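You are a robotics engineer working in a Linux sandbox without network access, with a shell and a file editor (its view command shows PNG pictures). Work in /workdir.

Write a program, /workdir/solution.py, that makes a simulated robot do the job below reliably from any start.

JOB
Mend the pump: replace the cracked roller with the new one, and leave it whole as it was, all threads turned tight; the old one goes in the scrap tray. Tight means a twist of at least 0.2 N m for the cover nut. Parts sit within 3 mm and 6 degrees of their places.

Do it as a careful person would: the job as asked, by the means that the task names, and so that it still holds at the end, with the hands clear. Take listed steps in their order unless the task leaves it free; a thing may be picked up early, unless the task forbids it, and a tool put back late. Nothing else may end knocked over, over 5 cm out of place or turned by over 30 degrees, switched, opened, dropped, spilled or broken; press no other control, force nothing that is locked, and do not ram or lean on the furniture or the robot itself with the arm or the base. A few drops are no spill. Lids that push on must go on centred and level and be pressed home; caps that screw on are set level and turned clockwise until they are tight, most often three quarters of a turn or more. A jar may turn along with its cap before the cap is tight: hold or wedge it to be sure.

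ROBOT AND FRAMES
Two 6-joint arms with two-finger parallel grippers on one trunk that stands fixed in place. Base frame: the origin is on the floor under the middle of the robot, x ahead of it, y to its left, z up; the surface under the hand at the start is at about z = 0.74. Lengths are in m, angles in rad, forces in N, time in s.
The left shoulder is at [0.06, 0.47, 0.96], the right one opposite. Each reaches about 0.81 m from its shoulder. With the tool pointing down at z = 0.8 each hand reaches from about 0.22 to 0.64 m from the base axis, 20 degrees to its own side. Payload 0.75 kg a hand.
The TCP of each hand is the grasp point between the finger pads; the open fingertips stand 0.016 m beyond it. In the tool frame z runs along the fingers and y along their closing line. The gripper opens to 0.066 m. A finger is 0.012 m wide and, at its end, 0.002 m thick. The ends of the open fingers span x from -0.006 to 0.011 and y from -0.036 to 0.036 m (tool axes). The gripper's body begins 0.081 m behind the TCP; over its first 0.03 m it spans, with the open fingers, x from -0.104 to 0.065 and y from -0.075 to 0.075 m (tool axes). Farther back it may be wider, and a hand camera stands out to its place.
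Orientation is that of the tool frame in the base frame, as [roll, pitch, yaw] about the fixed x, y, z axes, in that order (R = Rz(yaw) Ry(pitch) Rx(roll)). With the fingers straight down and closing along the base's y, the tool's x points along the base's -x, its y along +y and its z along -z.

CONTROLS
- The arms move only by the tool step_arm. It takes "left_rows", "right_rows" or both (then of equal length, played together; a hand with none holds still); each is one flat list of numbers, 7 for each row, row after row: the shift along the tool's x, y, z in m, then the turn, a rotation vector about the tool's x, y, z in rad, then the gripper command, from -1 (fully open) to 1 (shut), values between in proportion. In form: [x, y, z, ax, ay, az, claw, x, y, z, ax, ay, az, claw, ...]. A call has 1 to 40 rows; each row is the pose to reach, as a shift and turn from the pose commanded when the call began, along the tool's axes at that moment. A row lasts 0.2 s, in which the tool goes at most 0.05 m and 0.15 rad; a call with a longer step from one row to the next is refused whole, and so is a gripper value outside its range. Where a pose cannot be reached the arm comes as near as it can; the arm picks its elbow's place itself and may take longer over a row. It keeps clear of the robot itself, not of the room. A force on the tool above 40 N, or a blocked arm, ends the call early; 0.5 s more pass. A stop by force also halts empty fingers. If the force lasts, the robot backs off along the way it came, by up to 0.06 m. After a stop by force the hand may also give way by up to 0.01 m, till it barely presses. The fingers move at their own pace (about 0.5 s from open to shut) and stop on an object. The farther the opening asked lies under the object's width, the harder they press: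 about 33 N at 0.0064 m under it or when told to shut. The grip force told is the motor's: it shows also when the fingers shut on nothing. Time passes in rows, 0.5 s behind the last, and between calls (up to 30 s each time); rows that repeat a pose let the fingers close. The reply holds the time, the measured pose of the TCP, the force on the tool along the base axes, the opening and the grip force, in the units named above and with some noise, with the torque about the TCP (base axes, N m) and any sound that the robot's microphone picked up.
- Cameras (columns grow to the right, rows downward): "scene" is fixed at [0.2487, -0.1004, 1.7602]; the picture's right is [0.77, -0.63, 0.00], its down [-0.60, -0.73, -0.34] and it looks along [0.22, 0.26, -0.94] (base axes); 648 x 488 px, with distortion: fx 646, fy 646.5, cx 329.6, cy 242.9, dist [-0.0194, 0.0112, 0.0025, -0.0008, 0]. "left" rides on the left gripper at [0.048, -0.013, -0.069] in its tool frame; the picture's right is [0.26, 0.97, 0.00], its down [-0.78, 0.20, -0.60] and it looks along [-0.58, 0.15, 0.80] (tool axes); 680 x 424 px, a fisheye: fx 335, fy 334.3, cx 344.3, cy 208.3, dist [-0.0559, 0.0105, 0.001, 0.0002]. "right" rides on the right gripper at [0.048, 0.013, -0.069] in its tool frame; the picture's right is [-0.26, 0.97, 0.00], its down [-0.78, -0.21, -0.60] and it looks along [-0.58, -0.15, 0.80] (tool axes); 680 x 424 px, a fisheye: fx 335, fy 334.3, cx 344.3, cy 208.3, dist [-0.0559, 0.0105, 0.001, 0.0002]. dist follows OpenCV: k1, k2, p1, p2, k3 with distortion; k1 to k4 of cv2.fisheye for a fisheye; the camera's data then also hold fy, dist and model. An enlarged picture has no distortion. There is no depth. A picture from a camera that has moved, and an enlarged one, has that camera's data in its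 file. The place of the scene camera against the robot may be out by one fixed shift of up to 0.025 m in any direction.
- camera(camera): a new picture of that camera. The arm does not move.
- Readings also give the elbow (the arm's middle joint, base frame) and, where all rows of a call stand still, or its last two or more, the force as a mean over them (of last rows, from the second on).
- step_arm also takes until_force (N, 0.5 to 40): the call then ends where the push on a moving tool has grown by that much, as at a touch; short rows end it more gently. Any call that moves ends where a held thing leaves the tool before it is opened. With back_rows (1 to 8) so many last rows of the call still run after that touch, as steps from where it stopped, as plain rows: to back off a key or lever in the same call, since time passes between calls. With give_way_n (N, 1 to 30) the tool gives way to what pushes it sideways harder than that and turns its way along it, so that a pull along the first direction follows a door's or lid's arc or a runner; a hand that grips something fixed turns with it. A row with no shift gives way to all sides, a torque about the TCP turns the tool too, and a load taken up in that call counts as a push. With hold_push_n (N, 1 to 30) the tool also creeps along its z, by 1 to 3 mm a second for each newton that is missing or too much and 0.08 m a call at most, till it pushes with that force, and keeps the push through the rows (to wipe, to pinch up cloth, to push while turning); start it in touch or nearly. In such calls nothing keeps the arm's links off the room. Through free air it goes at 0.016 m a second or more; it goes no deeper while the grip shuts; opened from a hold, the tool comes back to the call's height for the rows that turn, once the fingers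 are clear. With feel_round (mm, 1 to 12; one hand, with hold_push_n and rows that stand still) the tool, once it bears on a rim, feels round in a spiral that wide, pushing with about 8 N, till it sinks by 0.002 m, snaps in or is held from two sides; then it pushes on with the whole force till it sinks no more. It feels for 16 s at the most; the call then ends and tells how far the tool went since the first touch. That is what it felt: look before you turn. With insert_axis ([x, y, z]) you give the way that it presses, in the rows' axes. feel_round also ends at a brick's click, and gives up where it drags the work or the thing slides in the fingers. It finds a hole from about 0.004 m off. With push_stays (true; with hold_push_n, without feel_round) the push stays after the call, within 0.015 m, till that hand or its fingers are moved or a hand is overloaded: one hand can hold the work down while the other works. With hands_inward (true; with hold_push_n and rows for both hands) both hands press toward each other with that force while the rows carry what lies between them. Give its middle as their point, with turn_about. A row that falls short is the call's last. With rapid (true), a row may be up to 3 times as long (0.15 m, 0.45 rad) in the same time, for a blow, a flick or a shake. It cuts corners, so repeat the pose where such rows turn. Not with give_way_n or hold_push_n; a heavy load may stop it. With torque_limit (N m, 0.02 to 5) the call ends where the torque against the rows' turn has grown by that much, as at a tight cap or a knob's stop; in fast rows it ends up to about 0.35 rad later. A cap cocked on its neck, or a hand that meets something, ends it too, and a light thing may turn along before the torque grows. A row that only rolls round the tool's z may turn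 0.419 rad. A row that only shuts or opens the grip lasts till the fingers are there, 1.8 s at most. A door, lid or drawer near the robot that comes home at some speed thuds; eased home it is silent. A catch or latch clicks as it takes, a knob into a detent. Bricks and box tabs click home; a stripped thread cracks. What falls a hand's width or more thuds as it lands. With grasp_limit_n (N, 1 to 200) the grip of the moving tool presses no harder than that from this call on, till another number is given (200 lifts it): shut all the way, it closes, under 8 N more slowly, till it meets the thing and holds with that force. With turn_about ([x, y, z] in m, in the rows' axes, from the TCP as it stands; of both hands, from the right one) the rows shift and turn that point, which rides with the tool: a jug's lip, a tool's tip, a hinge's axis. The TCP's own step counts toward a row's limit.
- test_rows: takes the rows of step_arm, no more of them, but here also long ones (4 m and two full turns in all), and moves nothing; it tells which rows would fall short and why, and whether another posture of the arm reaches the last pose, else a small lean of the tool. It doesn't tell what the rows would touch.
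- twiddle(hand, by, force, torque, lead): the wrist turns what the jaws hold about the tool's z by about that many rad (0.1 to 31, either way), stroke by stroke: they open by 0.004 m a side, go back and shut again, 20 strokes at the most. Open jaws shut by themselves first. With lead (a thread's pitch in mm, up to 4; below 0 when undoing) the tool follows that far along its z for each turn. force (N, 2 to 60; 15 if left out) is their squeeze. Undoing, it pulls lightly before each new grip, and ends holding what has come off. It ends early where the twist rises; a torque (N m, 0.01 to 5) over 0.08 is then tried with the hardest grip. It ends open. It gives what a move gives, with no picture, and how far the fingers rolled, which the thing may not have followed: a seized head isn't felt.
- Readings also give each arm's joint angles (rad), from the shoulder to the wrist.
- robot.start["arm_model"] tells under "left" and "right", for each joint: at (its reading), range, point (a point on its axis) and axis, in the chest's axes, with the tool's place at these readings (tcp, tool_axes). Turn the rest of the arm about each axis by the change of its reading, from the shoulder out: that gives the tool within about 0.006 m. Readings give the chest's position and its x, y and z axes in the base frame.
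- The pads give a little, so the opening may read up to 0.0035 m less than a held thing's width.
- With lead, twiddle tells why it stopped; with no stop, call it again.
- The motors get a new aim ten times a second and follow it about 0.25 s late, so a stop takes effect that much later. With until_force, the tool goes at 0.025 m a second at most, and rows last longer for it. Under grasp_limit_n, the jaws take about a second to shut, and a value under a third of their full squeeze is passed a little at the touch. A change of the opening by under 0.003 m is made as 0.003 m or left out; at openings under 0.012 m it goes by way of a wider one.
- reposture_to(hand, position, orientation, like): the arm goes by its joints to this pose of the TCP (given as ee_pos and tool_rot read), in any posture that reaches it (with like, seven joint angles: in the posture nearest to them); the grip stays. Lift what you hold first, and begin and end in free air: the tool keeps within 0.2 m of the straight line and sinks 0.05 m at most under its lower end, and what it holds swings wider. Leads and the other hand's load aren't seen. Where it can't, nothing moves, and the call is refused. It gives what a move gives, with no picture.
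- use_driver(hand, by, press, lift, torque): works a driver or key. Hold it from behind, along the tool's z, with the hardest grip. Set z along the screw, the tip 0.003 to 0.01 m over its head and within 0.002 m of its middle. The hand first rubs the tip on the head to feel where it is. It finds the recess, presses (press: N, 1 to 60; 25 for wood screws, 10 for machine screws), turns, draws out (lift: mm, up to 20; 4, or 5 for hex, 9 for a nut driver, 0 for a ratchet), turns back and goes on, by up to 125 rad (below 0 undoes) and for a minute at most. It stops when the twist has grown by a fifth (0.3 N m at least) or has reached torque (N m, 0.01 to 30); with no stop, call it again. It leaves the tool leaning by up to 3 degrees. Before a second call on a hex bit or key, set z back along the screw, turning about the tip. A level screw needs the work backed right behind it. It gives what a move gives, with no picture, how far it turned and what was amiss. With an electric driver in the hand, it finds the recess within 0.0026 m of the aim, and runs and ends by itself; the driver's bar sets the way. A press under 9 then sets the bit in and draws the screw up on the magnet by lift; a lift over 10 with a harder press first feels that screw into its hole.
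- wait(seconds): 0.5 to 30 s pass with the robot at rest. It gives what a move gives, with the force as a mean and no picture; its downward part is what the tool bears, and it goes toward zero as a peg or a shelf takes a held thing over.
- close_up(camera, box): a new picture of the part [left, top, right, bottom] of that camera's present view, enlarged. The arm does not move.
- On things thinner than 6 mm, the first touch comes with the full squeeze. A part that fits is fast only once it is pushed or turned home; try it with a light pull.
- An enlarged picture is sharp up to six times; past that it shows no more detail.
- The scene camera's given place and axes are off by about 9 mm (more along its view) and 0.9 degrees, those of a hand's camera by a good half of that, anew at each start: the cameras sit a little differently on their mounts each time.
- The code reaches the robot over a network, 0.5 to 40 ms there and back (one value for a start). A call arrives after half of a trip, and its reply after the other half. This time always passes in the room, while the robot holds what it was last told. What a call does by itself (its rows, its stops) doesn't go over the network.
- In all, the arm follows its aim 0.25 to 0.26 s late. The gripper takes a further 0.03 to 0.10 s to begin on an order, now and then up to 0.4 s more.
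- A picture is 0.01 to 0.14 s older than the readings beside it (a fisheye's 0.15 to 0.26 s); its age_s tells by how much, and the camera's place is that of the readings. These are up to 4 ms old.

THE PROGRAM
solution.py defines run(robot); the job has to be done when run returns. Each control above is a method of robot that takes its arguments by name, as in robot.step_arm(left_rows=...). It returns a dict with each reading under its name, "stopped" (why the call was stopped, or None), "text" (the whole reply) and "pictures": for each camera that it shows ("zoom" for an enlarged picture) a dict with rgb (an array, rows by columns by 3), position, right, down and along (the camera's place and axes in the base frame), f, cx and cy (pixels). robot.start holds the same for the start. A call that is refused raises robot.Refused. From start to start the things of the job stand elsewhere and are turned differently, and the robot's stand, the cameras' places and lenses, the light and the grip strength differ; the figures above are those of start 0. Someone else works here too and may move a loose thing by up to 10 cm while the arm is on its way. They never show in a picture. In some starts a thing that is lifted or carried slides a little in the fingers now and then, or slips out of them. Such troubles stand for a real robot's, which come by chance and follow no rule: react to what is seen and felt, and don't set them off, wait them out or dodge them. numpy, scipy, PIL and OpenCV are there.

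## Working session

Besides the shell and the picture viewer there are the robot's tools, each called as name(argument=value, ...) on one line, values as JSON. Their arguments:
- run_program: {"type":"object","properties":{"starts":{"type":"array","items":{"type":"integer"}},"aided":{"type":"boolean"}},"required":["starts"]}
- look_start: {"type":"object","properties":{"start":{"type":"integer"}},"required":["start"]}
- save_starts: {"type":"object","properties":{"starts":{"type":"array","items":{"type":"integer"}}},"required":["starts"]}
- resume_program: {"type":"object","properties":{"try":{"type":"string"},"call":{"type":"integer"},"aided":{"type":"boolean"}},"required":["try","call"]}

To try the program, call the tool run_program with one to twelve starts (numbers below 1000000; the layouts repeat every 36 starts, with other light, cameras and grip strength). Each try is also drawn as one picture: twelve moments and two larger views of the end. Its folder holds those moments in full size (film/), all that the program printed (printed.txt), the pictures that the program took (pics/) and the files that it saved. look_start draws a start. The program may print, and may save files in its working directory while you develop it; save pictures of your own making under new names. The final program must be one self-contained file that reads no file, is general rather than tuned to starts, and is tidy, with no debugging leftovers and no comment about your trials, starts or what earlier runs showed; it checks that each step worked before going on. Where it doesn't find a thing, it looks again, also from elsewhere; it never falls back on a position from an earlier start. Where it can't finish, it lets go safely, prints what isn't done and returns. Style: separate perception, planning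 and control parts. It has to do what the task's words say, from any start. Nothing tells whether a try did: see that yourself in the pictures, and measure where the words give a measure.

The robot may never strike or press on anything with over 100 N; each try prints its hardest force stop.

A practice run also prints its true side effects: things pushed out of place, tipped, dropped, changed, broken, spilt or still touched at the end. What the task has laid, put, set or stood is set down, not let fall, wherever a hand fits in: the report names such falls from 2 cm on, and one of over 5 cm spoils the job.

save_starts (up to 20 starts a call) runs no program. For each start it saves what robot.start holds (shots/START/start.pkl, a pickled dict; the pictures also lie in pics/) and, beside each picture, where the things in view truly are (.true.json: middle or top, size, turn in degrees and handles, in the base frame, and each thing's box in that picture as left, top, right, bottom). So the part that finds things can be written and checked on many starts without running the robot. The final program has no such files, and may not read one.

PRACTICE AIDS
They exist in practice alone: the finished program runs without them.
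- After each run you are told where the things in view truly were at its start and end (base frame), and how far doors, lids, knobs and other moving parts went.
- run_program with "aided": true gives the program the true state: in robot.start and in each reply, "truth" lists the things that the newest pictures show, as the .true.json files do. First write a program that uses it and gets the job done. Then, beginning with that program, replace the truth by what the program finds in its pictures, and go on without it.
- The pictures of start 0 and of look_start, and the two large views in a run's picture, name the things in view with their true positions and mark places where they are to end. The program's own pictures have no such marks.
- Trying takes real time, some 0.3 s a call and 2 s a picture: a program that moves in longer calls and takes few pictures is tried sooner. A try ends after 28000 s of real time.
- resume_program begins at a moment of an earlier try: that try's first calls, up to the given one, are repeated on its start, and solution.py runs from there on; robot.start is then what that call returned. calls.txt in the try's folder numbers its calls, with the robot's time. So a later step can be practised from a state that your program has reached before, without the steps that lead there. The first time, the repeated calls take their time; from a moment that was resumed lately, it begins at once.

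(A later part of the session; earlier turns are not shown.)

```bash
cd /workdir; ls runs/003_start2 runs/003_start2/pics; cat runs/003_start2/calls.txt; python3 - <<'E'
import glob,cv2,numpy as np
f=sorted(glob.glob('/workdir/runs/003_start2/pics/*zoom*.png'))
ims=[cv2.imread(x) for x in f]
print([i.shape for i in ims])
cv2.imwrite('/workdir/m.png',np.vstack([np.hstack(ims[:2]),np.hstack(ims[2:4])]))
E
```

```text
runs/003_start2:
calls.txt
film
film.png
pics
printed.txt
solution.py

runs/003_start2/pics:
000_left.json
000_left.png
000_right.json
000_right.png
000_scene.json
000_scene.png
001_zoom.json
001_zoom.png
002_zoom.json
002_zoom.png
003_zoom.json
003_zoom.png
004_zoom.json
004_zoom.png
1 0.0 s close_up
2 0.1 s close_up
3 0.1 s close_up
4 0.1 s close_up
[(488, 648, 3), (488, 648, 3), (488, 648, 3), (488, 648, 3)]
```

View /workdir/m.png

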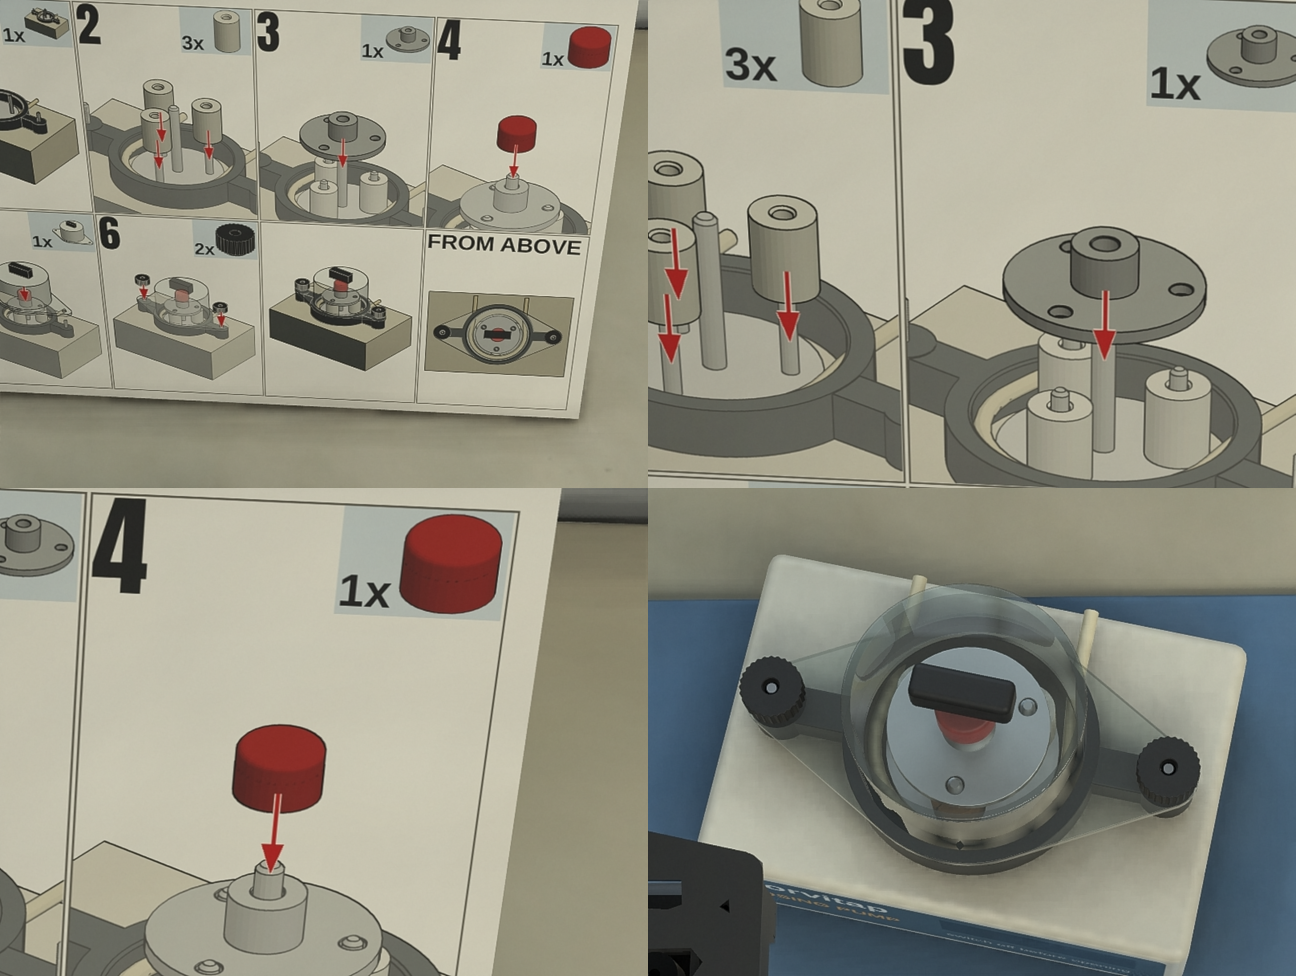

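```bash
cd /workdir; cat > solution.py <<'E'
import numpy as np
def proj(p,X):
    d=np.array(X)-p['position']; z=d@p['along']
    return p['cx']+p['f']*(d@p['right'])/z, p['cy']+p['f']*(d@p['down'])/z, z
def run(robot):
    p=robot.start['pictures']['scene']
    T=robot.start['truth']
    print(type(T), str(T)[:300])
    things=T if isinstance(T,list) else T['things']
    for t in things:
        if t['name']=='pump cover':
            u,v,z=proj(p,t['centre']); 
            w=0.125*p['f']/z
            v+=0.015*p['f']/z
            robot.close_up(camera='scene',box=[int(u-w),int(v-w*.75),int(u+w),int(v+w*.75)])
E
```

```text
(no output)
```

run_program(starts=[6,16,31,33], aided=true)

```text
start 6: the program ran to its end; ended at 0 s after 1 calls; force stops 0; side effects: none; picture: runs/004_start6/film.png
truly, at the start (base frame, m): pump drive middle [0.35, 0.122, 0.821], turned -95.0 degrees; roller middle [0.398, 0.359, 0.765], turned 37.0 degrees; roller middle [0.361, 0.099, 0.847], turned -95.0 degrees; roller plate middle [0.35, 0.122, 0.872], turned -95.0 degrees; pump cover middle [0.35, 0.122, 0.884], turned -95.0 degrees; shaft cap middle [0.35, 0.122, 0.891], turned -95.0 degrees; cover nut middle [0.358, 0.204, 0.858], turned -95.0 degrees; cover nut middle [0.343, 0.04, 0.858], turned -95.0 degrees; cracked roller middle [0.326, 0.124, 0.847], turned -95.0 degrees; scrap top [0.447, -0.071, 0.754], turned -96.0 degrees; sample label middle [0.436, -0.235, 0.815], turned -90.0 degrees; scrap tray middle [0.447, -0.071, 0.763], turned -96.0 degrees; label feeder middle [0.471, -0.235, 0.777], turned -90.0 degrees; blue kit board middle [0.373, 0.168, 0.745], turned -96.0 degrees; brown mailer left inner wall middle [0.315, -0.331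, 0.741], turned to 0.0 degrees (shut 90.0, open 0.0); brown mailer left wall top middle [0.315, -0.365, 0.741], turned to 0.0 degrees (shut 90.0, open 0.0)
truly, at the end (base frame, m): pump drive middle [0.35, 0.122, 0.821], turned -95.0 degrees; roller middle [0.398, 0.359, 0.765], turned 37.0 degrees; roller middle [0.361, 0.099, 0.847], turned -95.0 degrees; roller middle [0.365, 0.142, 0.847], turned -95.0 degrees; roller plate middle [0.35, 0.122, 0.872], turned -95.0 degrees; pump cover middle [0.35, 0.122, 0.884], turned -95.0 degrees; shaft cap middle [0.35, 0.122, 0.891], turned -95.0 degrees; cover nut middle [0.358, 0.204, 0.858], turned -95.0 degrees; cover nut middle [0.343, 0.04, 0.858], turned -95.0 degrees; cracked roller middle [0.326, 0.124, 0.847], turned -95.0 degrees; scrap top [0.447, -0.071, 0.754], turned -96.0 degrees; sample label middle [0.436, -0.235, 0.815], turned -90.0 degrees; scrap tray middle [0.447, -0.071, 0.763], turned -96.0 degrees; label feeder middle [0.471, -0.235, 0.777], turned -90.0 degrees; blue kit board middle [0.373, 0.168, 0.745], turned -96.0 degrees; brown mailer left inner wall middle [0.315, -0.331, 0.741], turned to 0.0 degrees (shut 90.0, open 0.0)
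truly, parts that move: brown mailer left inner wall turns from 90 (shut) to 0 (open) degrees: 0 at the start, 0 to 0 on the way, 0 at the end; brown mailer left wall top turns from 90 (shut) to 0 (open) degrees: 0 at the start, 0 to 0 on the way, 0 at the end
<class 'list'> [{'name': 'pump drive', 'centre': [0.35, 0.122, 0.821], 'size': [0.21, 0.14, 0.143], 'yaw': -95.0, 'tilt': 0, 'foot_top_z': [0.75, 0.893]}, {'name': 'roller', 'centre': [0.398, 0.359, 0.765], 'size': [0.022, 0.022, 0.03], 'yaw': 37.0, 'tilt': 0, 'foot_top_z': [0.75, 0.78]}, {'name': 'roller', 'centr

start 16: the program ran to its end; ended at 0 s after 1 calls; force stops 0; side effects: none; picture: runs/004_start16/film.png
truly, at the start (base frame, m): pump drive middle [0.433, 0.153, 0.821], turned -86.0 degrees; roller middle [0.297, 0.183, 0.765], turned -30.0 degrees; roller middle [0.444, 0.175, 0.847], turned -86.0 degrees; roller plate middle [0.433, 0.153, 0.872], turned -86.0 degrees; pump cover middle [0.433, 0.153, 0.884], turned -86.0 degrees; shaft cap middle [0.433, 0.153, 0.891], turned -86.0 degrees; cover nut middle [0.427, 0.234, 0.858], turned -86.0 degrees; cover nut middle [0.438, 0.071, 0.858], turned -86.0 degrees; cracked roller middle [0.408, 0.151, 0.847], turned -86.0 degrees; scrap top [0.49, -0.049, 0.754], turned -85.0 degrees; blue kit board middle [0.37, 0.171, 0.745], turned -85.0 degrees; sample label middle [0.436, -0.235, 0.815], turned -90.0 degrees; scrap tray middle [0.49, -0.049, 0.763], turned -85.0 degrees; label feeder middle [0.471, -0.235, 0.777], turned -90.0 degrees; brown mailer left inner wall middle [0.315, -0.331, 0.741], turned to 0.0 degrees (shut 90.0, open 0.0)
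truly, at the end (base frame, m): pump drive middle [0.433, 0.153, 0.821], turned -86.0 degrees; roller middle [0.297, 0.183, 0.765], turned -30.0 degrees; roller middle [0.444, 0.175, 0.847], turned -86.0 degrees; roller plate middle [0.433, 0.153, 0.872], turned -86.0 degrees; pump cover middle [0.433, 0.153, 0.884], turned -86.0 degrees; shaft cap middle [0.433, 0.153, 0.891], turned -86.0 degrees; cover nut middle [0.427, 0.234, 0.858], turned -86.0 degrees; cover nut middle [0.438, 0.071, 0.858], turned -86.0 degrees; cracked roller middle [0.408, 0.151, 0.847], turned -86.0 degrees; scrap top [0.49, -0.049, 0.754], turned -85.0 degrees; blue kit board middle [0.37, 0.171, 0.745], turned -85.0 degrees; sample label middle [0.436, -0.235, 0.815], turned -90.0 degrees; scrap tray middle [0.49, -0.049, 0.763], turned -85.0 degrees; label feeder middle [0.471, -0.235, 0.777], turned -90.0 degrees; brown mailer left inner wall middle [0.315, -0.331, 0.741], turned to 0.0 degrees (shut 90.0, open 0.0)
truly, parts that move: brown mailer left inner wall turns from 90 (shut) to 0 (open) degrees: 0 at the start, 0 to 0 on the way, 0 at the end
<class 'list'> [{'name': 'pump drive', 'centre': [0.433, 0.153, 0.821], 'size': [0.21, 0.14, 0.143], 'yaw': -86.0, 'tilt': 0, 'foot_top_z': [0.75, 0.893]}, {'name': 'roller', 'centre': [0.297, 0.183, 0.765], 'size': [0.022, 0.022, 0.03], 'yaw': -30.0, 'tilt': 0, 'foot_top_z': [0.75, 0.78]}, {'name': 'roller', 'cen

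start 31: the program ran to its end; ended at 0 s after 1 calls; force stops 0; side effects: none; picture: runs/004_start31/film.png
truly, at the start (base frame, m): pump drive middle [0.402, 0.034, 0.821], turned -127.0 degrees; roller middle [0.264, 0.285, 0.765], turned -9.0 degrees; roller middle [0.399, 0.01, 0.847], turned -127.0 degrees; roller middle [0.425, 0.044, 0.847], turned -127.0 degrees; roller plate middle [0.402, 0.034, 0.872], turned -127.0 degrees; pump cover middle [0.402, 0.034, 0.884], turned -127.0 degrees; shaft cap middle [0.402, 0.034, 0.891], turned -127.0 degrees; cover nut middle [0.451, 0.1, 0.858], turned -127.0 degrees; cover nut middle [0.352, -0.031, 0.858], turned -127.0 degrees; cracked roller middle [0.382, 0.049, 0.847], turned -127.0 degrees; scrap top [0.475, -0.155, 0.754], turned -86.0 degrees; sample label middle [0.436, -0.335, 0.815], turned -90.0 degrees; blue kit board middle [0.36, 0.068, 0.745], turned -86.0 degrees; scrap tray middle [0.475, -0.155, 0.763], turned -86.0 degrees; label feeder middle [0.471, -0.335, 0.777], turned -90.0 degrees; brown mailer left inner wall middle [0.315, -0.431, 0.741], turned to 0.0 degrees (shut 90.0, open 0.0)
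truly, at the end (base frame, m): pump drive middle [0.402, 0.034, 0.821], turned -127.0 degrees; roller middle [0.264, 0.285, 0.765], turned -9.0 degrees; roller middle [0.399, 0.01, 0.847], turned -127.0 degrees; roller middle [0.425, 0.044, 0.847], turned -127.0 degrees; roller plate middle [0.402, 0.034, 0.872], turned -127.0 degrees; pump cover middle [0.402, 0.034, 0.884], turned -127.0 degrees; shaft cap middle [0.402, 0.034, 0.891], turned -127.0 degrees; cover nut middle [0.451, 0.1, 0.858], turned -127.0 degrees; cover nut middle [0.352, -0.031, 0.858], turned -127.0 degrees; cracked roller middle [0.382, 0.049, 0.847], turned -127.0 degrees; scrap top [0.475, -0.155, 0.754], turned -86.0 degrees; sample label middle [0.436, -0.335, 0.815], turned -90.0 degrees; blue kit board middle [0.36, 0.068, 0.745], turned -86.0 degrees; scrap tray middle [0.475, -0.155, 0.763], turned -86.0 degrees; label feeder middle [0.471, -0.335, 0.777], turned -90.0 degrees; brown mailer left inner wall middle [0.315, -0.431, 0.741], turned to 0.0 degrees (shut 90.0, open 0.0)
truly, parts that move: brown mailer left inner wall turns from 90 (shut) to 0 (open) degrees: 0 at the start, 0 to 0 on the way, 0 at the end
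<class 'list'> [{'name': 'pump drive', 'centre': [0.402, 0.034, 0.821], 'size': [0.21, 0.14, 0.143], 'yaw': -127.0, 'tilt': 0, 'foot_top_z': [0.75, 0.893]}, {'name': 'roller', 'centre': [0.264, 0.285, 0.765], 'size': [0.022, 0.022, 0.03], 'yaw': -9.0, 'tilt': 0, 'foot_top_z': [0.75, 0.78]}, {'name': 'roller', 'cen

start 33: the program ran to its end; ended at 0 s after 1 calls; force stops 0; side effects: none; picture: runs/004_start33/film.png
truly, at the start (base frame, m): pump drive middle [0.384, 0.177, 0.821], turned -91.0 degrees; roller middle [0.412, 0.511, 0.765], turned 38.0 degrees; roller middle [0.396, 0.155, 0.847], turned -91.0 degrees; roller middle [0.397, 0.198, 0.847], turned -91.0 degrees; roller plate middle [0.384, 0.177, 0.872], turned -91.0 degrees; pump cover middle [0.384, 0.177, 0.884], turned -91.0 degrees; shaft cap middle [0.384, 0.177, 0.891], turned -91.0 degrees; cover nut middle [0.385, 0.259, 0.858], turned -91.0 degrees; cover nut middle [0.383, 0.095, 0.858], turned -91.0 degrees; cracked roller middle [0.359, 0.177, 0.847], turned -91.0 degrees; scrap top [0.569, 0.225, 0.754], turned -157.0 degrees; brown mailer middle [0.415, -0.44, 0.741], turned -90.0 degrees; brown mailer front wall middle [0.317, -0.44, 0.741], turned to 0.0 degrees (shut 90.0, open 0.0); brown mailer right outer wall middle [0.415, -0.58, 0.741], turned to 0.0 degrees (shut 90.0, open 0.0); brown mailer back wall middle [0.513, -0.44, 0.741], turned to -0.0 degrees (shut 90.0, open 0.0); brown mailer right front ear middle [0.318, -0.575, 0.741], turned to -0.0 degrees (shut 90.0, open 0.0)
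truly, at the end (base frame, m): pump drive middle [0.384, 0.177, 0.821], turned -91.0 degrees; roller middle [0.412, 0.511, 0.765], turned 38.0 degrees; roller middle [0.396, 0.155, 0.847], turned -91.0 degrees; roller middle [0.397, 0.198, 0.847], turned -91.0 degrees; roller plate middle [0.384, 0.177, 0.872], turned -91.0 degrees; pump cover middle [0.384, 0.177, 0.884], turned -91.0 degrees; shaft cap middle [0.384, 0.177, 0.891], turned -91.0 degrees; cover nut middle [0.385, 0.259, 0.858], turned -91.0 degrees; cover nut middle [0.383, 0.095, 0.858], turned -91.0 degrees; cracked roller middle [0.359, 0.177, 0.847], turned -91.0 degrees; scrap top [0.569, 0.225, 0.754], turned -157.0 degrees; brown mailer middle [0.415, -0.44, 0.741], turned -90.0 degrees; brown mailer front wall middle [0.317, -0.44, 0.741], turned to 0.0 degrees (shut 90.0, open 0.0); brown mailer right outer wall middle [0.415, -0.58, 0.741], turned to 0.0 degrees (shut 90.0, open 0.0); brown mailer back wall middle [0.513, -0.44, 0.741], turned to -0.0 degrees (shut 90.0, open 0.0); brown mailer right front ear middle [0.318, -0.575, 0.741], turned to -0.0 degrees (shut 90.0, open 0.0)
truly, parts that move: brown mailer front wall turns from 90 (shut) to 0 (open) degrees: 0 at the start, 0 to 0 on the way, 0 at the end; brown mailer right outer wall turns from 90 (shut) to 0 (open) degrees: 0 at the start, 0 to 0 on the way, 0 at the end; brown mailer back wall turns from 90 (shut) to 0 (open) degrees: -0 at the start, -0 to -0 on the way, -0 at the end; brown mailer right front ear turns from 90 (shut) to 0 (open) degrees: -0 at the start, -0 to -0 on the way, -0 at the end
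<class 'list'> [{'name': 'pump drive', 'centre': [0.384, 0.177, 0.821], 'size': [0.21, 0.14, 0.143], 'yaw': -91.0, 'tilt': 0, 'foot_top_z': [0.75, 0.893]}, {'name': 'roller', 'centre': [0.412, 0.511, 0.765], 'size': [0.022, 0.022, 0.03], 'yaw': 38.0, 'tilt': 0, 'foot_top_z': [0.75, 0.78]}, {'name': 'roller', 'cent
```

```bash
cd /workdir; python3 - <<'E'
import glob,cv2,numpy as np
f=sorted(glob.glob('/workdir/runs/004_start*/pics/*zoom*.png'))
ims=[cv2.resize(cv2.imread(x),(864,650),interpolation=cv2.INTER_CUBIC) for x in f]
ims=[(255*(i/255.)**0.7).astype(np.uint8) for i in ims]
print(f)
cv2.imwrite('/workdir/m.png',np.vstack([np.hstack(ims[:2]),np.hstack(ims[2:4])]))
E
```

```text
['/workdir/runs/004_start16/pics/001_zoom.png', '/workdir/runs/004_start31/pics/001_zoom.png', '/workdir/runs/004_start33/pics/001_zoom.png', '/workdir/runs/004_start6/pics/001_zoom.png']
```

View /workdir/m.png

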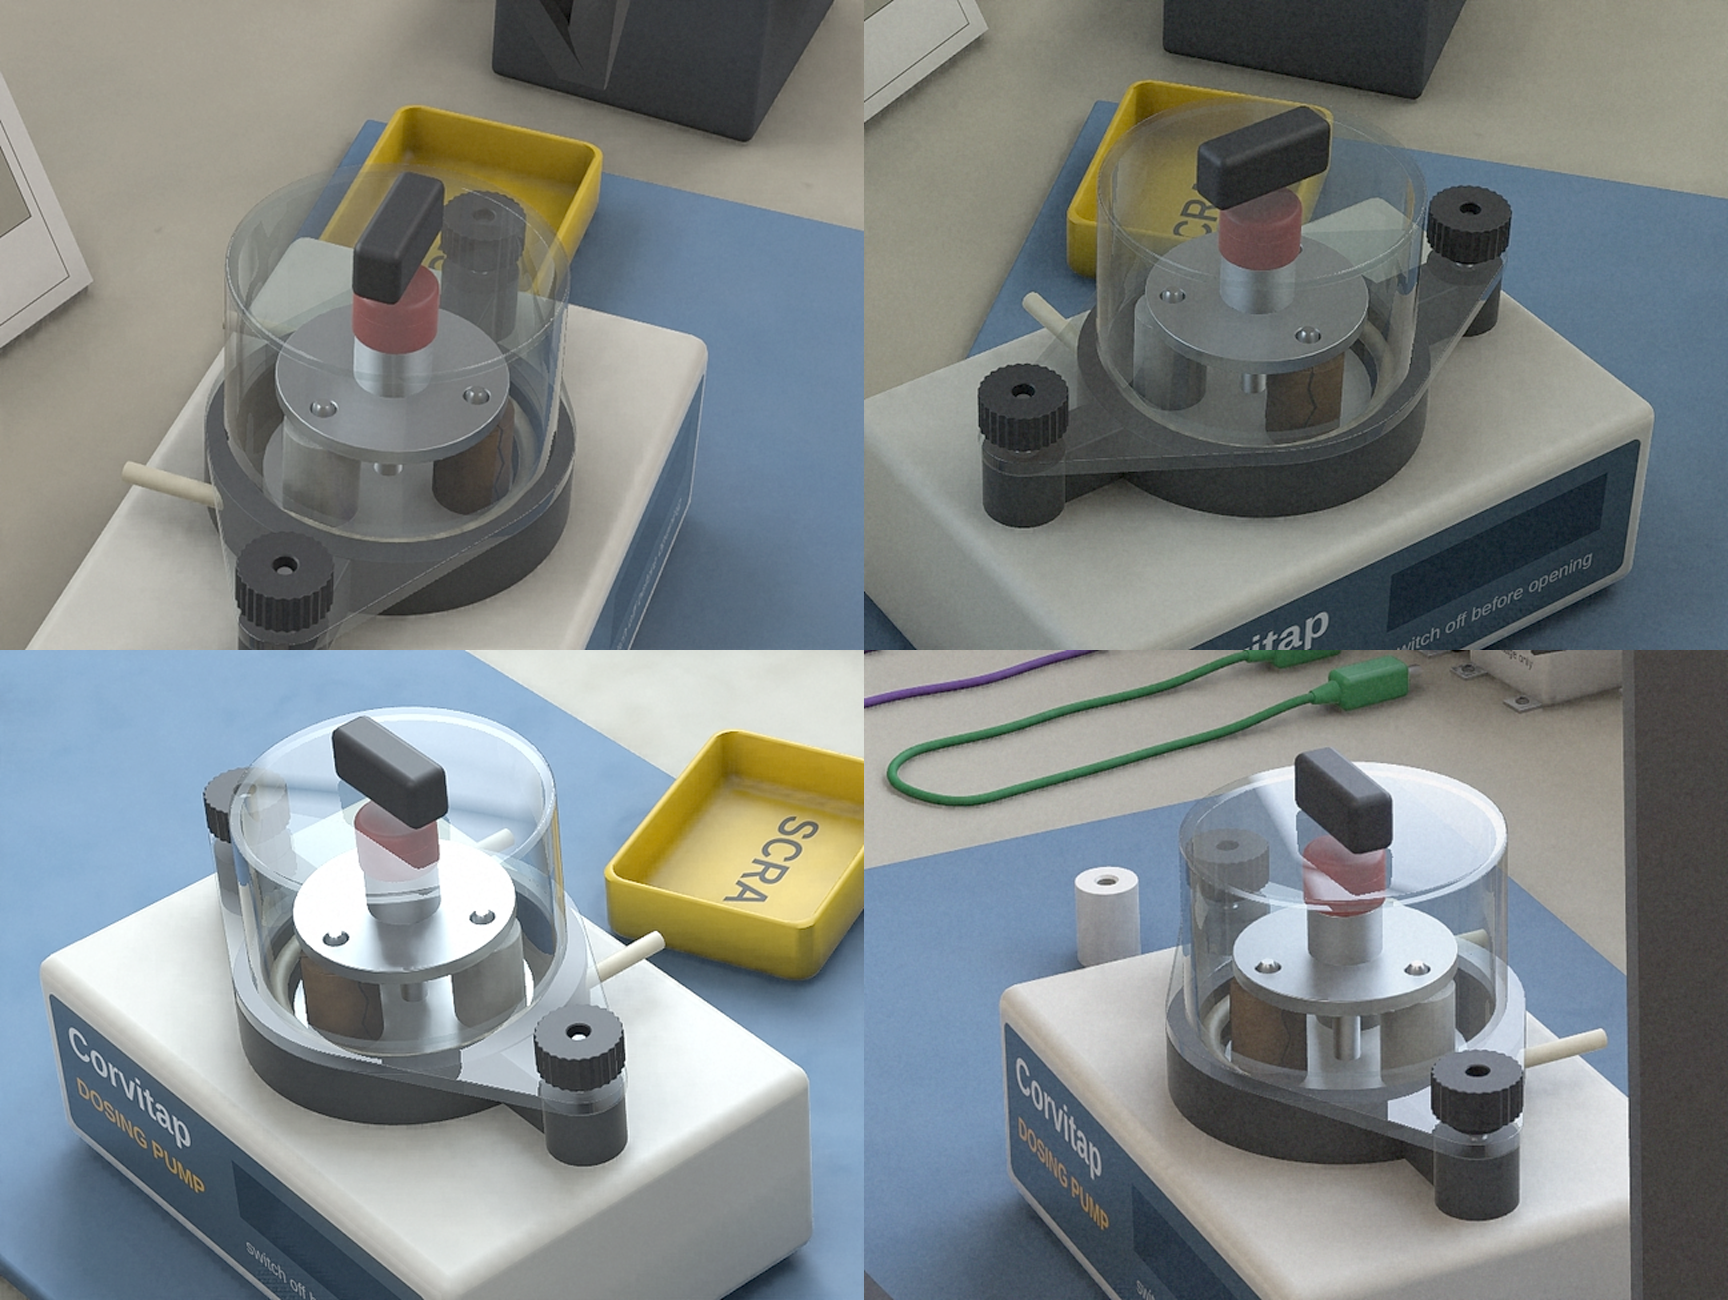

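```bash
cd /workdir; cat > lay.py <<'E'
import json,pickle,numpy as np
def truth(s):
    T={}
    for c in ['scene','left','right']:
        for t in json.load(open(f'/workdir/shots/{s%36}/pics/000_{c}.true.json'))['things']:
            k=(t['name'],tuple(t.get('centre',t.get('top',[]))))
            T[k]=t
    return lambda n:[t for k,t in T.items() if k[0]==n]
if __name__=='__main__':
  L=np.array([.06,.47]);R=np.array([.06,-.47])
  for s in range(36):
    g=truth(s)
    p=g('pump drive')[0]; c=np.array(p['centre'][:2]); y=np.radians(p['yaw']); u=np.array([np.cos(y),np.sin(y)])
    sp=[t for t in g('roller') if t['centre'][2]<0.8][0]['centre'][:2]
    tr=g('scrap')
    f=lambda q:'%3d/%3d'%(np.linalg.norm(q-L)*1000,np.linalg.norm(q-R)*1000)
    print(s,'c',f(c),'nutR',f(c+.082*u),'nutL',f(c-.082*u),'sp',f(np.array(sp)),'tray',f(np.array(tr[0]['top'][:2])) if tr else None, tr[0]['top'][:2] if tr else '')
E
python3 lay.py
cat > solution.py <<'E'
import numpy as np, time
from scipy.spatial.transform import Rotation as Rot
np.set_printoptions(precision=4,suppress=True,linewidth=200)
class Hand:
    def __init__(s,robot,name):
        s.robot=robot;s.name=name;s.take(robot.start);s.cp=s.p.copy();s.cR=s.R.copy();s.grip=-1
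    def take(s,r):
        s.r=r;s.p=np.array(r[s.name+'_ee_pos']);s.R=Rot.from_euler('xyz',r[s.name+'_tool_rot']).as_matrix()
    def go(s,p,R,step=0.03,hold=0,**k):
        d=s.cR.T@(p-s.cp);w=Rot.from_matrix(s.cR.T@R).as_rotvec()
        n=int(max(1,np.ceil(np.linalg.norm(d)/step),np.ceil(np.linalg.norm(w)/0.12)))
        rows=[]
        for i in list(range(1,n+1))+[n]*hold: rows+=list(d*i/n)+list(w*i/n)+[s.grip]
        t=time.time()
        r=s.robot.step_arm(**{s.name+'_rows':[float(x) for x in rows]},**k);s.take(r);s.cp=np.array(p);s.cR=R
        print('t %.1f cmd'%r['time_s'],s.cp,'err mm',np.round((s.p-s.cp)*1000,1),'deg',np.round(np.degrees(Rot.from_matrix(s.R@R.T).as_rotvec()),2),'F',r[s.name+'_ft_force'],r[s.name+'_ft_torque'],r['stopped'],list(r['pictures']),'%.1fs'%(time.time()-t))
        return r
def run(robot):
    h=Hand(robot,'left')
    D=np.diag([-1.,1,-1])
    p=np.array([0.398,0.117,1.0])
    r=h.go(p,D); print(r['text'])
    h.go(p,D)
    p=np.array([0.406,0.198,0.93])
    h.go(p,D)
    for ax in range(3):
        for d in [1,2,3,4,6,8,7,6,5,4,2,0]:
            q=p.copy();q[ax]+=d*.001
            h.go(q,D)
    r=robot.camera(camera='left');print(r['text'])
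    r=robot.close_up(camera='left',box=[0,0,680,424]);print(r['text'],{k:v for k,v in r['pictures']['zoom'].items() if k!='rgb'})
    r=robot.close_up(camera='left',box=[170,106,510,318]);print(r['text'],{k:v for k,v in r['pictures']['zoom'].items() if k!='rgb'})
    h.grip=1;h.go(p,D,hold=3)
    r=robot.camera(camera='left')
    r=robot.test_rows(left_rows=[-0.2,-0.2,0,0,0,0,1]);print(r)
E
```

```text
0 c 488/677 nutR 546/603 nutL 439/752 sp 548/860 tray 715/615 [0.528, -0.071]
1 c 426/771 nutR 473/695 nutL 390/848 sp 403/916 tray 651/616 [0.485, -0.024]
2 c 459/789 nutR 497/712 nutL 434/867 sp 288/802 tray 654/618 [0.489, -0.024]
3 c 418/796 nutR 472/727 nutL 373/867 sp 476/980 tray 647/652 [0.509, 0.004]
4 c 413/735 nutR 462/657 nutL 375/814 sp 285/913 tray 670/634 [0.512, -0.025]
5 c 448/689 nutR 516/623 nutL 385/759 sp 275/853 tray 681/628 [0.516, -0.037]
6 c 452/659 nutR 514/583 nutL 399/736 sp 355/895 tray 665/555 [0.447, -0.071]
7 c 485/734 nutR 558/687 nutL 415/788 sp 352/854 tray 681/640 [0.524, -0.029]
8 c 535/655 nutR 614/618 nutL 457/700 sp 544/862 tray 782/655 [0.599, -0.097]
9 c 493/662 nutR 546/585 nutL 449/740 sp 357/922 tray 624/746 [0.555, 0.089]
10 c 480/734 nutR 540/668 nutL 428/803 sp 484/908 tray 668/613 [0.495, -0.037]
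11 c 543/738 nutR 585/664 nutL 510/813 sp 401/862 tray 674/593 [0.484, -0.054]
12 c 529/613 nutR 606/561 nutL 454/671 sp 569/771 tray 742/618 [0.548, -0.09]
13 c 382/890 nutR 401/810 nutL 380/970 sp 233/911 tray 474/620 [0.338, 0.085]
14 c 490/670 nutR 571/638 nutL 409/710 sp 420/855 tray 726/576 [0.506, -0.104]
15 c 520/645 nutR 580/574 nutL 467/720 sp 333/724 tray 723/535 [0.471, -0.126]
16 c 489/726 nutR 549/660 nutL 436/794 sp 372/694 tray 673/601 [0.49, -0.049]
17 c 413/848 nutR 455/776 nutL 383/922 sp 505/678 tray 638/622 [0.48, -0.011]
18 c 512/695 nutR 574/630 nutL 456/764 sp 594/791 tray 767/607 [0.554, -0.117]
19 c 416/722 nutR 480/652 nutL 359/794 sp 631/756 tray 640/673 [0.519, 0.023]
20 c 498/665 nutR 553/589 nutL 452/742 sp 318/768 tray 667/537 [0.433, -0.083]
21 c 491/778 nutR 526/701 nutL 468/856 sp 365/749 tray 671/647 [0.522, -0.017]
22 c 429/660 nutR 495/585 nutL 369/736 sp 336/849 tray 578/721 [0.504, 0.099]
23 c 454/763 nutR 495/685 nutL 426/841 sp 372/669 tray 599/567 [0.406, -0.02]
24 c 481/707 nutR 538/635 nutL 434/781 sp 562/758 tray 693/623 [0.52, -0.049]
25 c 418/716 nutR 482/646 nutL 362/789 sp 512/917 tray 695/633 [0.529, -0.044]
26 c 415/715 nutR 468/636 nutL 373/793 sp 502/777 tray 658/577 [0.46, -0.053]
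27 c 506/636 nutR 587/600 nutL 425/680 sp 318/799 tray 751/576 [0.521, -0.124]
28 c 549/757 nutR 630/747 nutL 468/776 sp 441/960 tray 750/690 [0.605, -0.046]
29 c 560/613 nutR 602/533 nutL 528/694 sp 364/686 tray 750/516 [0.471, -0.158]
30 c 487/880 nutR 539/824 nutL 443/940 sp 413/744 tray 609/669 [0.493, 0.041]
31 c 554/609 nutR 580/527 nutL 538/690 sp 275/782 tray 750/521 [0.475, -0.155]
32 c 472/798 nutR 520/728 nutL 434/869 sp 541/608 tray 645/588 [0.459, -0.038]
33 c 436/723 nutR 494/650 nutL 387/798 sp 354/1042 tray 564/861 [0.569, 0.225]
34 c 461/659 nutR 536/600 nutL 390/723 sp 567/738 tray 705/614 [0.521, -0.064]
35 c 542/656 nutR 618/613 nutL 466/706 sp 636/763 tray 761/597 [0.543, -0.119]
```

run_program(starts=[0], aided=true)

```text
start 0: the program ran to its end; ended at 32 s after 45 calls; force stops 0; side effects: none; picture: runs/005_start0/film.png
truly, at the start (base frame, m): pump drive middle [0.398, 0.117, 0.821], turned -95.0 degrees; roller middle [0.555, 0.234, 0.765], turned 161.0 degrees; roller middle [0.409, 0.094, 0.847], turned -95.0 degrees; roller plate middle [0.398, 0.117, 0.872], turned -95.0 degrees; pump cover middle [0.398, 0.117, 0.884], turned -95.0 degrees; shaft cap middle [0.398, 0.117, 0.891], turned -95.0 degrees; cover nut middle [0.406, 0.198, 0.858], turned -95.0 degrees; cover nut middle [0.391, 0.035, 0.858], turned -95.0 degrees; cracked roller middle [0.373, 0.119, 0.847], turned -95.0 degrees; scrap top [0.528, -0.071, 0.754], turned -92.0 degrees; blue kit board middle [0.435, 0.162, 0.745], turned -92.0 degrees; sample label middle [0.536, -0.235, 0.815], turned -90.0 degrees; scrap tray middle [0.528, -0.071, 0.763], turned -92.0 degrees; brown mailer left inner wall middle [0.415, -0.331, 0.741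], turned to 0.0 degrees (shut 90.0, open 0.0); label feeder middle [0.571, -0.235, 0.777], turned -90.0 degrees
truly, at the end (base frame, m): pump drive middle [0.398, 0.117, 0.821], turned -95.0 degrees; roller middle [0.555, 0.234, 0.765], turned 161.0 degrees; roller middle [0.409, 0.094, 0.847], turned -95.0 degrees; roller middle [0.413, 0.137, 0.847], turned -95.0 degrees; roller plate middle [0.398, 0.117, 0.872], turned -95.0 degrees; pump cover middle [0.398, 0.117, 0.884], turned -95.0 degrees; shaft cap middle [0.398, 0.117, 0.891], turned -95.0 degrees; cover nut middle [0.406, 0.198, 0.858], turned -95.0 degrees; cover nut middle [0.391, 0.035, 0.858], turned -95.0 degrees; cracked roller middle [0.373, 0.119, 0.847], turned -95.0 degrees; scrap top [0.528, -0.071, 0.754], turned -92.0 degrees; blue kit board middle [0.435, 0.162, 0.745], turned -92.0 degrees; scrap tray middle [0.528, -0.071, 0.763], turned -92.0 degrees; sample label middle [0.536, -0.235, 0.815], turned -90.0 degrees; pump leaflet middle [0.811, 0.131, 0.873], turned -89.0 degrees; brown mailer left inner wall middle [0.415, -0.331, 0.741], turned to 0.0 degrees (shut 90.0, open 0.0)
truly, parts that move: brown mailer left inner wall turns from 90 (shut) to 0 (open) degrees: 0 at the start, 0 to 0 on the way, 0 at the end
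ches the last pose from here)', 'left hand would fall short': 'row 1 (row 1: the arm is stretched; short by 0.142 m and 0.0 rad; no clear posture reaches the last pose from here)', 'truth': [{'name': 'pump drive', 'centre': [0.398, 0.117, 0.821], 'size': [0.21, 0.14, 0.143], 'yaw': -95.0, 'tilt': 0, 'foot_top_z': [0.75, 0.893]}, {'name': 'roller', 'centre': [0.555, 0.234, 0.765], 'size': [0.022, 0.022, 0.03], 'yaw': 161.0, 'tilt': 0, 'foot_top_z': [0.75, 0.78]}, {'name': 'roller', 'centre': [0.409, 0.094, 0.847], 'size': [0.022, 0.022, 0.03], 'yaw': -95.0, 'tilt': 0, 'foot_top_z': [0.832, 0.862]}, {'name': 'roller', 'centre': [0.413, 0.137, 0.847], 'size': [0.022, 0.022, 0.03], 'yaw': -95.0, 'tilt': 0, 'foot_top_z': [0.832, 0.862]}, {'name': 'roller plate', 'centre': [0.398, 0.117, 0.872], 'size': [0.066, 0.066, 0.021], 'yaw': -95.0, 'tilt': 0, 'foot_top_z': [0.862, 0.883]}, {'name': 'pump cover', 'centre': [0.398, 0.117, 0.884], 'size': [0.19, 0.106, 0.079], 'yaw': -95.0, 'tilt': 0, 'foot_top_z': [0.845, 0.924]}, {'name': 'shaft cap', 'centre': [0.398, 0.117, 0.891], 'size': [0.024, 0.024, 0.016], 'yaw': -95.0, 'tilt': 0, 'foot_top_z': [0.883, 0.899]}, {'name': 'cover nut', 'centre': [0.406, 0.198, 0.858], 'size': [0.026, 0.026, 0.016], 'yaw': -95.0, 'tilt': 0, 'foot_top_z': [0.85, 0.866]}, {'name': 'cover nut', 'centre': [0.391, 0.035, 0.858], 'size': [0.026, 0.026, 0.016], 'yaw': -95.0, 'tilt': 0, 'foot_top_z': [0.85, 0.866]}, {'name': 'cracked roller', 'centre': [0.373, 0.119, 0.847], 'size': [0.022, 0.022, 0.03], 'yaw': -95.0, 'tilt': 0, 'foot_top_z': [0.832, 0.862]}, {'name': 'scrap', 'top': [0.528, -0.071, 0.754], 'size': [0.094, 0.074], 'yaw': -92.0}, {'name': 'blue kit board', 'centre': [0.435, 0.162, 0.745], 'size': [0.6, 0.32, 0.01], 'yaw': -92.0, 'tilt': 0, 'foot_top_z':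 [0.74, 0.75]}, {'name': 'scrap tray', 'centre': [0.528, -0.071, 0.763], 'size': [0.1, 0.08, 0.026], 'yaw': -92.0, 'tilt': 0, 'foot_top_z': [0.75, 0.776]}, {'name': 'sample label', 'centre': [0.536, -0.235, 0.815], 'size': [0.095, 0.095, 0.0], 'yaw': -90.0, 'tilt': 0, 'foot_top_z': [0.814, 0.816]}, {'name': 'pump leaflet', 'centre': [0.811, 0.131, 0.873], 'size': [0.42, 0.193, 0.265], 'yaw': -89.0, 'tilt': 0, 'foot_top_z': [0.74, 1.005]}, {'name': 'brown mailer left inner wall', 'centre': [0.415, -0.331, 0.741], 'handles': [[0.415, -0.308, 0.741]], 'moves': 'turns', 'axis': [1.0, 0.0, 0.0], 'pivot': [0.415, -0.362, 0.741], 'now': 0.0, 'shut_open': [90.0, 0.0]}], 'pictures': {}}
```

```bash
cd /workdir; cut -c1-230 runs/005_start0/printed.txt | head -75; ls runs/005_start0/pics | tr '\n' ' '
```

```text
t 1.8 cmd [0.398 0.117 1.   ] err mm [-2.7  0.8 -0.3] deg [ 0.32  0.11 -0.09] F [-3.2, 3.6, -1.4] [-0.01, 0.07, 0.03] None [] 1.6s
time_s: 1.8
left_ee_pos: [0.3953, 0.1178, 0.9997]
left_tool_rot: [3.136, -0.002, 3.14]
left_ft_force: [-3.2, 3.6, -1.4]
left_ft_torque: [-0.01, 0.07, 0.03]
left_gripper_width: 0.066
left_gripper_force: 0.0
left_joint angles: [0.81, 0.463, 0.0, 1.115, 0.0, 1.569, 0.808]
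left_elbow: [0.1891, 0.334, 1.2021]
right_ee_pos: [0.2722, -0.0956, 1.0742]
right_tool_rot: [-3.126, -0.009, -3.138]
right_ft_force: [-1.0, -2.0, -1.2]
right_ft_torque: [0.13, 0.0, 0.0]
right_gripper_width: 0.066
right_gripper_force: 0.0
right_joint angles: [1.054, 0.267, 0.0, 1.169, 0.0, 1.723, 1.051]
right_elbow: [0.127, -0.3512, 1.234]
left joints allow a turn about the tool's z of: [3.84, -2.094]
chest position: [-0.0, 0.0, 0.96]
chest axes: [[1.0, 0.0, 0.0], [0.0, 1.0, 0.0], [0.0, 0.0, 1.0]]
t 2.5 cmd [0.398 0.117 1.   ] err mm [-2.2  0.3  0. ] deg [ 0.21  0.11 -0.09] F [-3.4, 2.7, -2.5] [-0.05, 0.03, 0.01] None [] 0.6s
t 3.8 cmd [0.406 0.198 0.93 ] err mm [ -4.3 -15.2   7.4] deg [-1.41 -0.79 -0.79] F [0.9, -1.4, 0.7] [-0.01, -0.12, 0.02] None [] 2.5s
t 4.5 cmd [0.407 0.198 0.93 ] err mm [ 0.8 -1.7  3.3] deg [-0.61 -0.29  0.09] F [-2.4, 0.7, 0.8] [-0.08, -0.04, 0.02] None [] 1.0s
t 5.2 cmd [0.408 0.198 0.93 ] err mm [-0.5 -1.4  2.3] deg [-0.49 -0.11  0.09] F [-2.3, 1.5, -0.5] [-0.05, -0.07, 0.02] None [] 0.7s
t 6.0 cmd [0.409 0.198 0.93 ] err mm [-1.8 -1.4  1.6] deg [-0.38  0.   -0.03] F [-2.7, 1.7, -0.7] [-0.08, -0.02, 0.0] None [] 1.5s
t 6.7 cmd [0.41  0.198 0.93 ] err mm [-2.7 -1.2  1.1] deg [-0.32  0.23  0.03] F [-3.2, 3.0, -1.1] [-0.08, -0.07, 0.0] None [] 0.6s
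t 7.4 cmd [0.412 0.198 0.93 ] err mm [-3.  -1.1  0.6] deg [-0.32  0.23  0.03] F [-2.7, 3.1, -1.1] [-0.1, -0.06, 0.05] None [] 0.7s
t 8.2 cmd [0.414 0.198 0.93 ] err mm [-2.5 -0.9  1.2] deg [-0.32  0.11  0.15] F [-3.9, 2.7, -0.9] [-0.1, -0.05, 0.03] None [] 0.7s
t 8.9 cmd [0.413 0.198 0.93 ] err mm [-1.4 -0.9  1.2] deg [-0.32  0.11  0.15] F [-2.4, 1.4, -0.2] [-0.04, 0.03, 0.02] None [] 0.7s
t 9.6 cmd [0.412 0.198 0.93 ] err mm [-0.4 -0.9  1.2] deg [-0.32  0.11  0.15] F [-1.6, 0.6, -0.8] [-0.02, 0.01, 0.0] None [] 0.6s
t 10.3 cmd [0.411 0.198 0.93 ] err mm [ 0.6 -0.8  1.2] deg [-0.32  0.11  0.15] F [0.4, 0.3, 0.4] [-0.01, 0.07, 0.02] None [] 0.6s
t 11.1 cmd [0.41  0.198 0.93 ] err mm [ 1.4 -0.7  0.8] deg [-0.32  0.11  0.15] F [1.6, -1.6, 1.8] [0.03, 0.08, 0.03] None [] 1.2s
t 11.8 cmd [0.408 0.198 0.93 ] err mm [ 1.5  0.  -1.4] deg [-0.09  0.4   0.09] F [2.9, -2.6, 0.3] [0.06, 0.07, 0.0] None [] 0.7s
t 12.5 cmd [0.406 0.198 0.93 ] err mm [ 0.9 -0.1 -4.1] deg [ 0.09  0.69 -0.03] F [3.4, -3.1, -0.8] [0.03, 0.11, -0.01] None [] 0.6s
t 13.2 cmd [0.406 0.199 0.93 ] err mm [ 0.8 -1.1 -4.1] deg [ 0.09  0.69 -0.03] F [2.7, -2.6, -0.3] [0.01, 0.03, 0.0] None [] 0.6s
t 14.0 cmd [0.406 0.2   0.93 ] err mm [ 0.  -1.4 -4.8] deg [0.26 0.8  0.02] F [3.4, -3.1, 0.2] [0.06, 0.07, -0.01] None [] 0.6s
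t 14.7 cmd [0.406 0.201 0.93 ] err mm [ 0.1 -2.5 -4.8] deg [0.15 0.8  0.02] F [3.2, -2.8, 0.2] [0.05, 0.07, -0.01] None [] 0.7s
t 15.4 cmd [0.406 0.202 0.93 ] err mm [-0.5 -2.7 -6.4] deg [0.26 0.92 0.02] F [3.8, -3.5, -0.4] [0.03, 0.06, -0.01] None [] 0.6s
t 16.1 cmd [0.406 0.204 0.93 ] err mm [-0.8 -2.5 -5.7] deg [0.26 0.92 0.02] F [3.6, -3.3, 0.6] [0.05, 0.09, 0.02] None [] 1.3s
t 16.9 cmd [0.406 0.206 0.93 ] err mm [-0.6 -2.  -6. ] deg [0.26 0.92 0.09] F [4.0, -3.4, -1.1] [0.07, 0.06, 0.03] None [] 0.7s
t 17.6 cmd [0.406 0.205 0.93 ] err mm [-0.7 -0.9 -6. ] deg [0.26 0.92 0.09] F [3.2, -2.9, -0.3] [0.09, 0.11, 0.03] None [] 0.6s
t 18.3 cmd [0.406 0.204 0.93 ] err mm [-0.7  0.1 -5.9] deg [0.26 0.92 0.09] F [2.0, -1.8, -0.3] [0.0, 0.05, 0.01] None [] 0.6s
t 19.1 cmd [0.406 0.203 0.93 ] err mm [-0.7  1.1 -5.8] deg [0.26 0.92 0.09] F [0.8, 0.3, 0.1] [0.02, 0.09, 0.01] None [] 0.7s
t 19.8 cmd [0.406 0.202 0.93 ] err mm [-0.6  2.  -5.6] deg [0.26 0.92 0.09] F [-1.3, 0.0, -0.8] [-0.03, 0.01, 0.01] None [] 0.7s
t 20.5 cmd [0.406 0.2   0.93 ] err mm [-1.1  2.2 -5.1] deg [ 0.21  0.69 -0.04] F [-1.8, 1.0, -1.4] [-0.07, -0.08, 0.02] None [] 0.7s
t 21.2 cmd [0.406 0.198 0.93 ] err mm [-1.3  1.7 -2.8] deg [0.09 0.52 0.03] F [-1.4, 1.4, -1.0] [-0.07, -0.09, 0.04] None [] 1.4s
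t 21.9 cmd [0.406 0.198 0.931] err mm [-0.9  1.6 -3.1] deg [0.02 0.52 0.03] F [-2.2, 0.5, -1.3] [-0.1, -0.07, 0.02] None [] 0.6s
t 22.7 cmd [0.406 0.198 0.932] err mm [-1.   1.3 -3.3] deg [0.02 0.52 0.03] F [-1.9, 0.9, -1.7] [-0.04, -0.05, -0.01] None [] 0.7s
t 23.4 cmd [0.406 0.198 0.933] err mm [-1.4  1.6 -4.2] deg [0.09 0.57 0.03] F [-2.2, 0.1, -1.0] [-0.09, -0.09, 0.02] None [] 0.7s
t 24.1 cmd [0.406 0.198 0.934] err mm [-1.3  1.6 -5. ] deg [0.09 0.57 0.03] F [-1.6, 0.5, -1.2] [-0.08, -0.04, 0.01] None [] 0.7s
t 24.9 cmd [0.406 0.198 0.936] err mm [-1.3  1.6 -5.9] deg [ 0.21  0.69 -0.04] F [-0.4, 0.5, -1.7] [-0.05, -0.07, -0.02] None [] 0.6s
t 25.6 cmd [0.406 0.198 0.938] err mm [-1.3  1.8 -6.5] deg [ 0.26  0.8  -0.03] F [-0.2, 0.4, -0.7] [-0.07, -0.09, 0.0] None [] 0.7s
t 26.3 cmd [0.406 0.198 0.937] err mm [-1.2  1.8 -5.2] deg [ 0.26  0.8  -0.03] F [-0.7, 1.4, -0.8] [0.0, -0.03, -0.04] None [] 1.2s
t 27.0 cmd [0.406 0.198 0.936] err mm [-1.1  1.7 -4.1] deg [ 0.26  0.8  -0.03] F [-0.3, -0.1, -1.0] [0.01, 0.05, 0.0] None [] 0.6s
t 27.8 cmd [0.406 0.198 0.935] err mm [-0.5  1.2 -2.9] deg [ 0.09  0.57 -0.03] F [0.9, -1.9, 0.5] [0.05, 0.07, 0.02] None [] 0.6s
t 28.5 cmd [0.406 0.198 0.934] err mm [-0.2  0.9 -1.8] deg [ 0.09  0.52 -0.03] F [-0.4, -0.3, 0.4] [0.02, 0.11, -0.02] None [] 0.6s
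t 29.2 cmd [0.406 0.198 0.932] err mm [0.7 0.  0.2] deg [-0.21  0.23 -0.03] F [2.1, -1.5, 0.7] [0.07, 0.1, -0.01] None [] 0.7s
t 29.9 cmd [0.406 0.198 0.93 ] err mm [ 1.1 -0.4  1.8] deg [-0.26  0.11 -0.03] F [1.3, -1.2, 1.3] [0.08, 0.1, 0.02] None [] 0.6s
taken
0.47 times; it has an f, cx and cy of its own {'position': array([0.3594, 0.1858, 1.0009]), 'right': array([-0.2556,  0.9668, -0.0017]), 'down': array([0.778 , 0.2067, 0.5933]), 'along': array([ 0.5739,  0.1504, -0.805 ]), 'f': 15
1.71 times; it has an f, cx and cy of its own {'position': array([0.3594, 0.1858, 1.0009]), 'right': array([-0.2556,  0.9668, -0.0017]), 'down': array([0.778 , 0.2067, 0.5933]), 'along': array([ 0.5739,  0.1504, -0.805 ]), 'f': 57
t 31.8 cmd [0.406 0.198 0.93 ] err mm [ 1.1 -0.4  1.4] deg [-0.26  0.11 -0.03] F [1.2, -0.3, 1.0] [0.05, 0.07, -0.01] None [] 1.4s
{'stopped': None, 'text': 'left hand would fall short: row 1 (row 1: the arm is stretched; short by 0.142 m and 0.0 rad; no clear posture reaches the last pose from here)', 'left hand would fall short': 'row 1 (row 1: the arm is s
000_left.json 000_left.png 000_right.json 000_right.png 000_scene.json 000_scene.png 045_left.json 045_left.png 046_zoom.json 046_zoom.png 047_zoom.json 047_zoom.png 050_left.json 050_left.png 
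```

```bash
cd /workdir; cat runs/005_start0/pics/046_zoom.json; echo; cat runs/005_start0/pics/047_zoom.json; python3 - <<'E'
import glob,cv2,numpy as np
d='/workdir/runs/005_start0/pics/'
ims=[cv2.imread(d+x) for x in ['045_left.png','046_zoom.png','047_zoom.png','050_left.png']]
print([i.shape for i in ims])
cv2.imwrite('/workdir/m.png',np.vstack([np.hstack(ims[:2]),np.hstack(ims[2:4])]))
E
```

```text
{"position": [0.3594, 0.1858, 1.0009], "right": [-0.2556, 0.9668, -0.0017], "down": [0.778, 0.2067, 0.5933], "along": [0.5739, 0.1504, -0.805], "f": 158.5, "cx": 339.9, "cy": 339.9, "age_s": 0.166}
{"position": [0.3594, 0.1858, 1.0009], "right": [-0.2556, 0.9668, -0.0017], "down": [0.778, 0.2067, 0.5933], "along": [0.5739, 0.1504, -0.805], "f": 571.3, "cx": 350.6, "cy": 331.7, "age_s": 0.172}[(424, 680, 3), (680, 680, 3), (680, 680, 3), (424, 680, 3)]Traceback (most recent call last):
  File "<stdin>", line 5, in <module>
    return _nx.concatenate(arrs, 1, dtype=dtype, casting=casting)
           ~~~~~~~~~~~~~~~^^^^^^^^^^^^^^^^^^^^^^^^^^^^^^^^^^^^^^^
ValueError: all the input array dimensions except for the concatenation axis must match exactly, but along dimension 0, the array at index 0 has size 424 and the array at index 1 has size 680
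```

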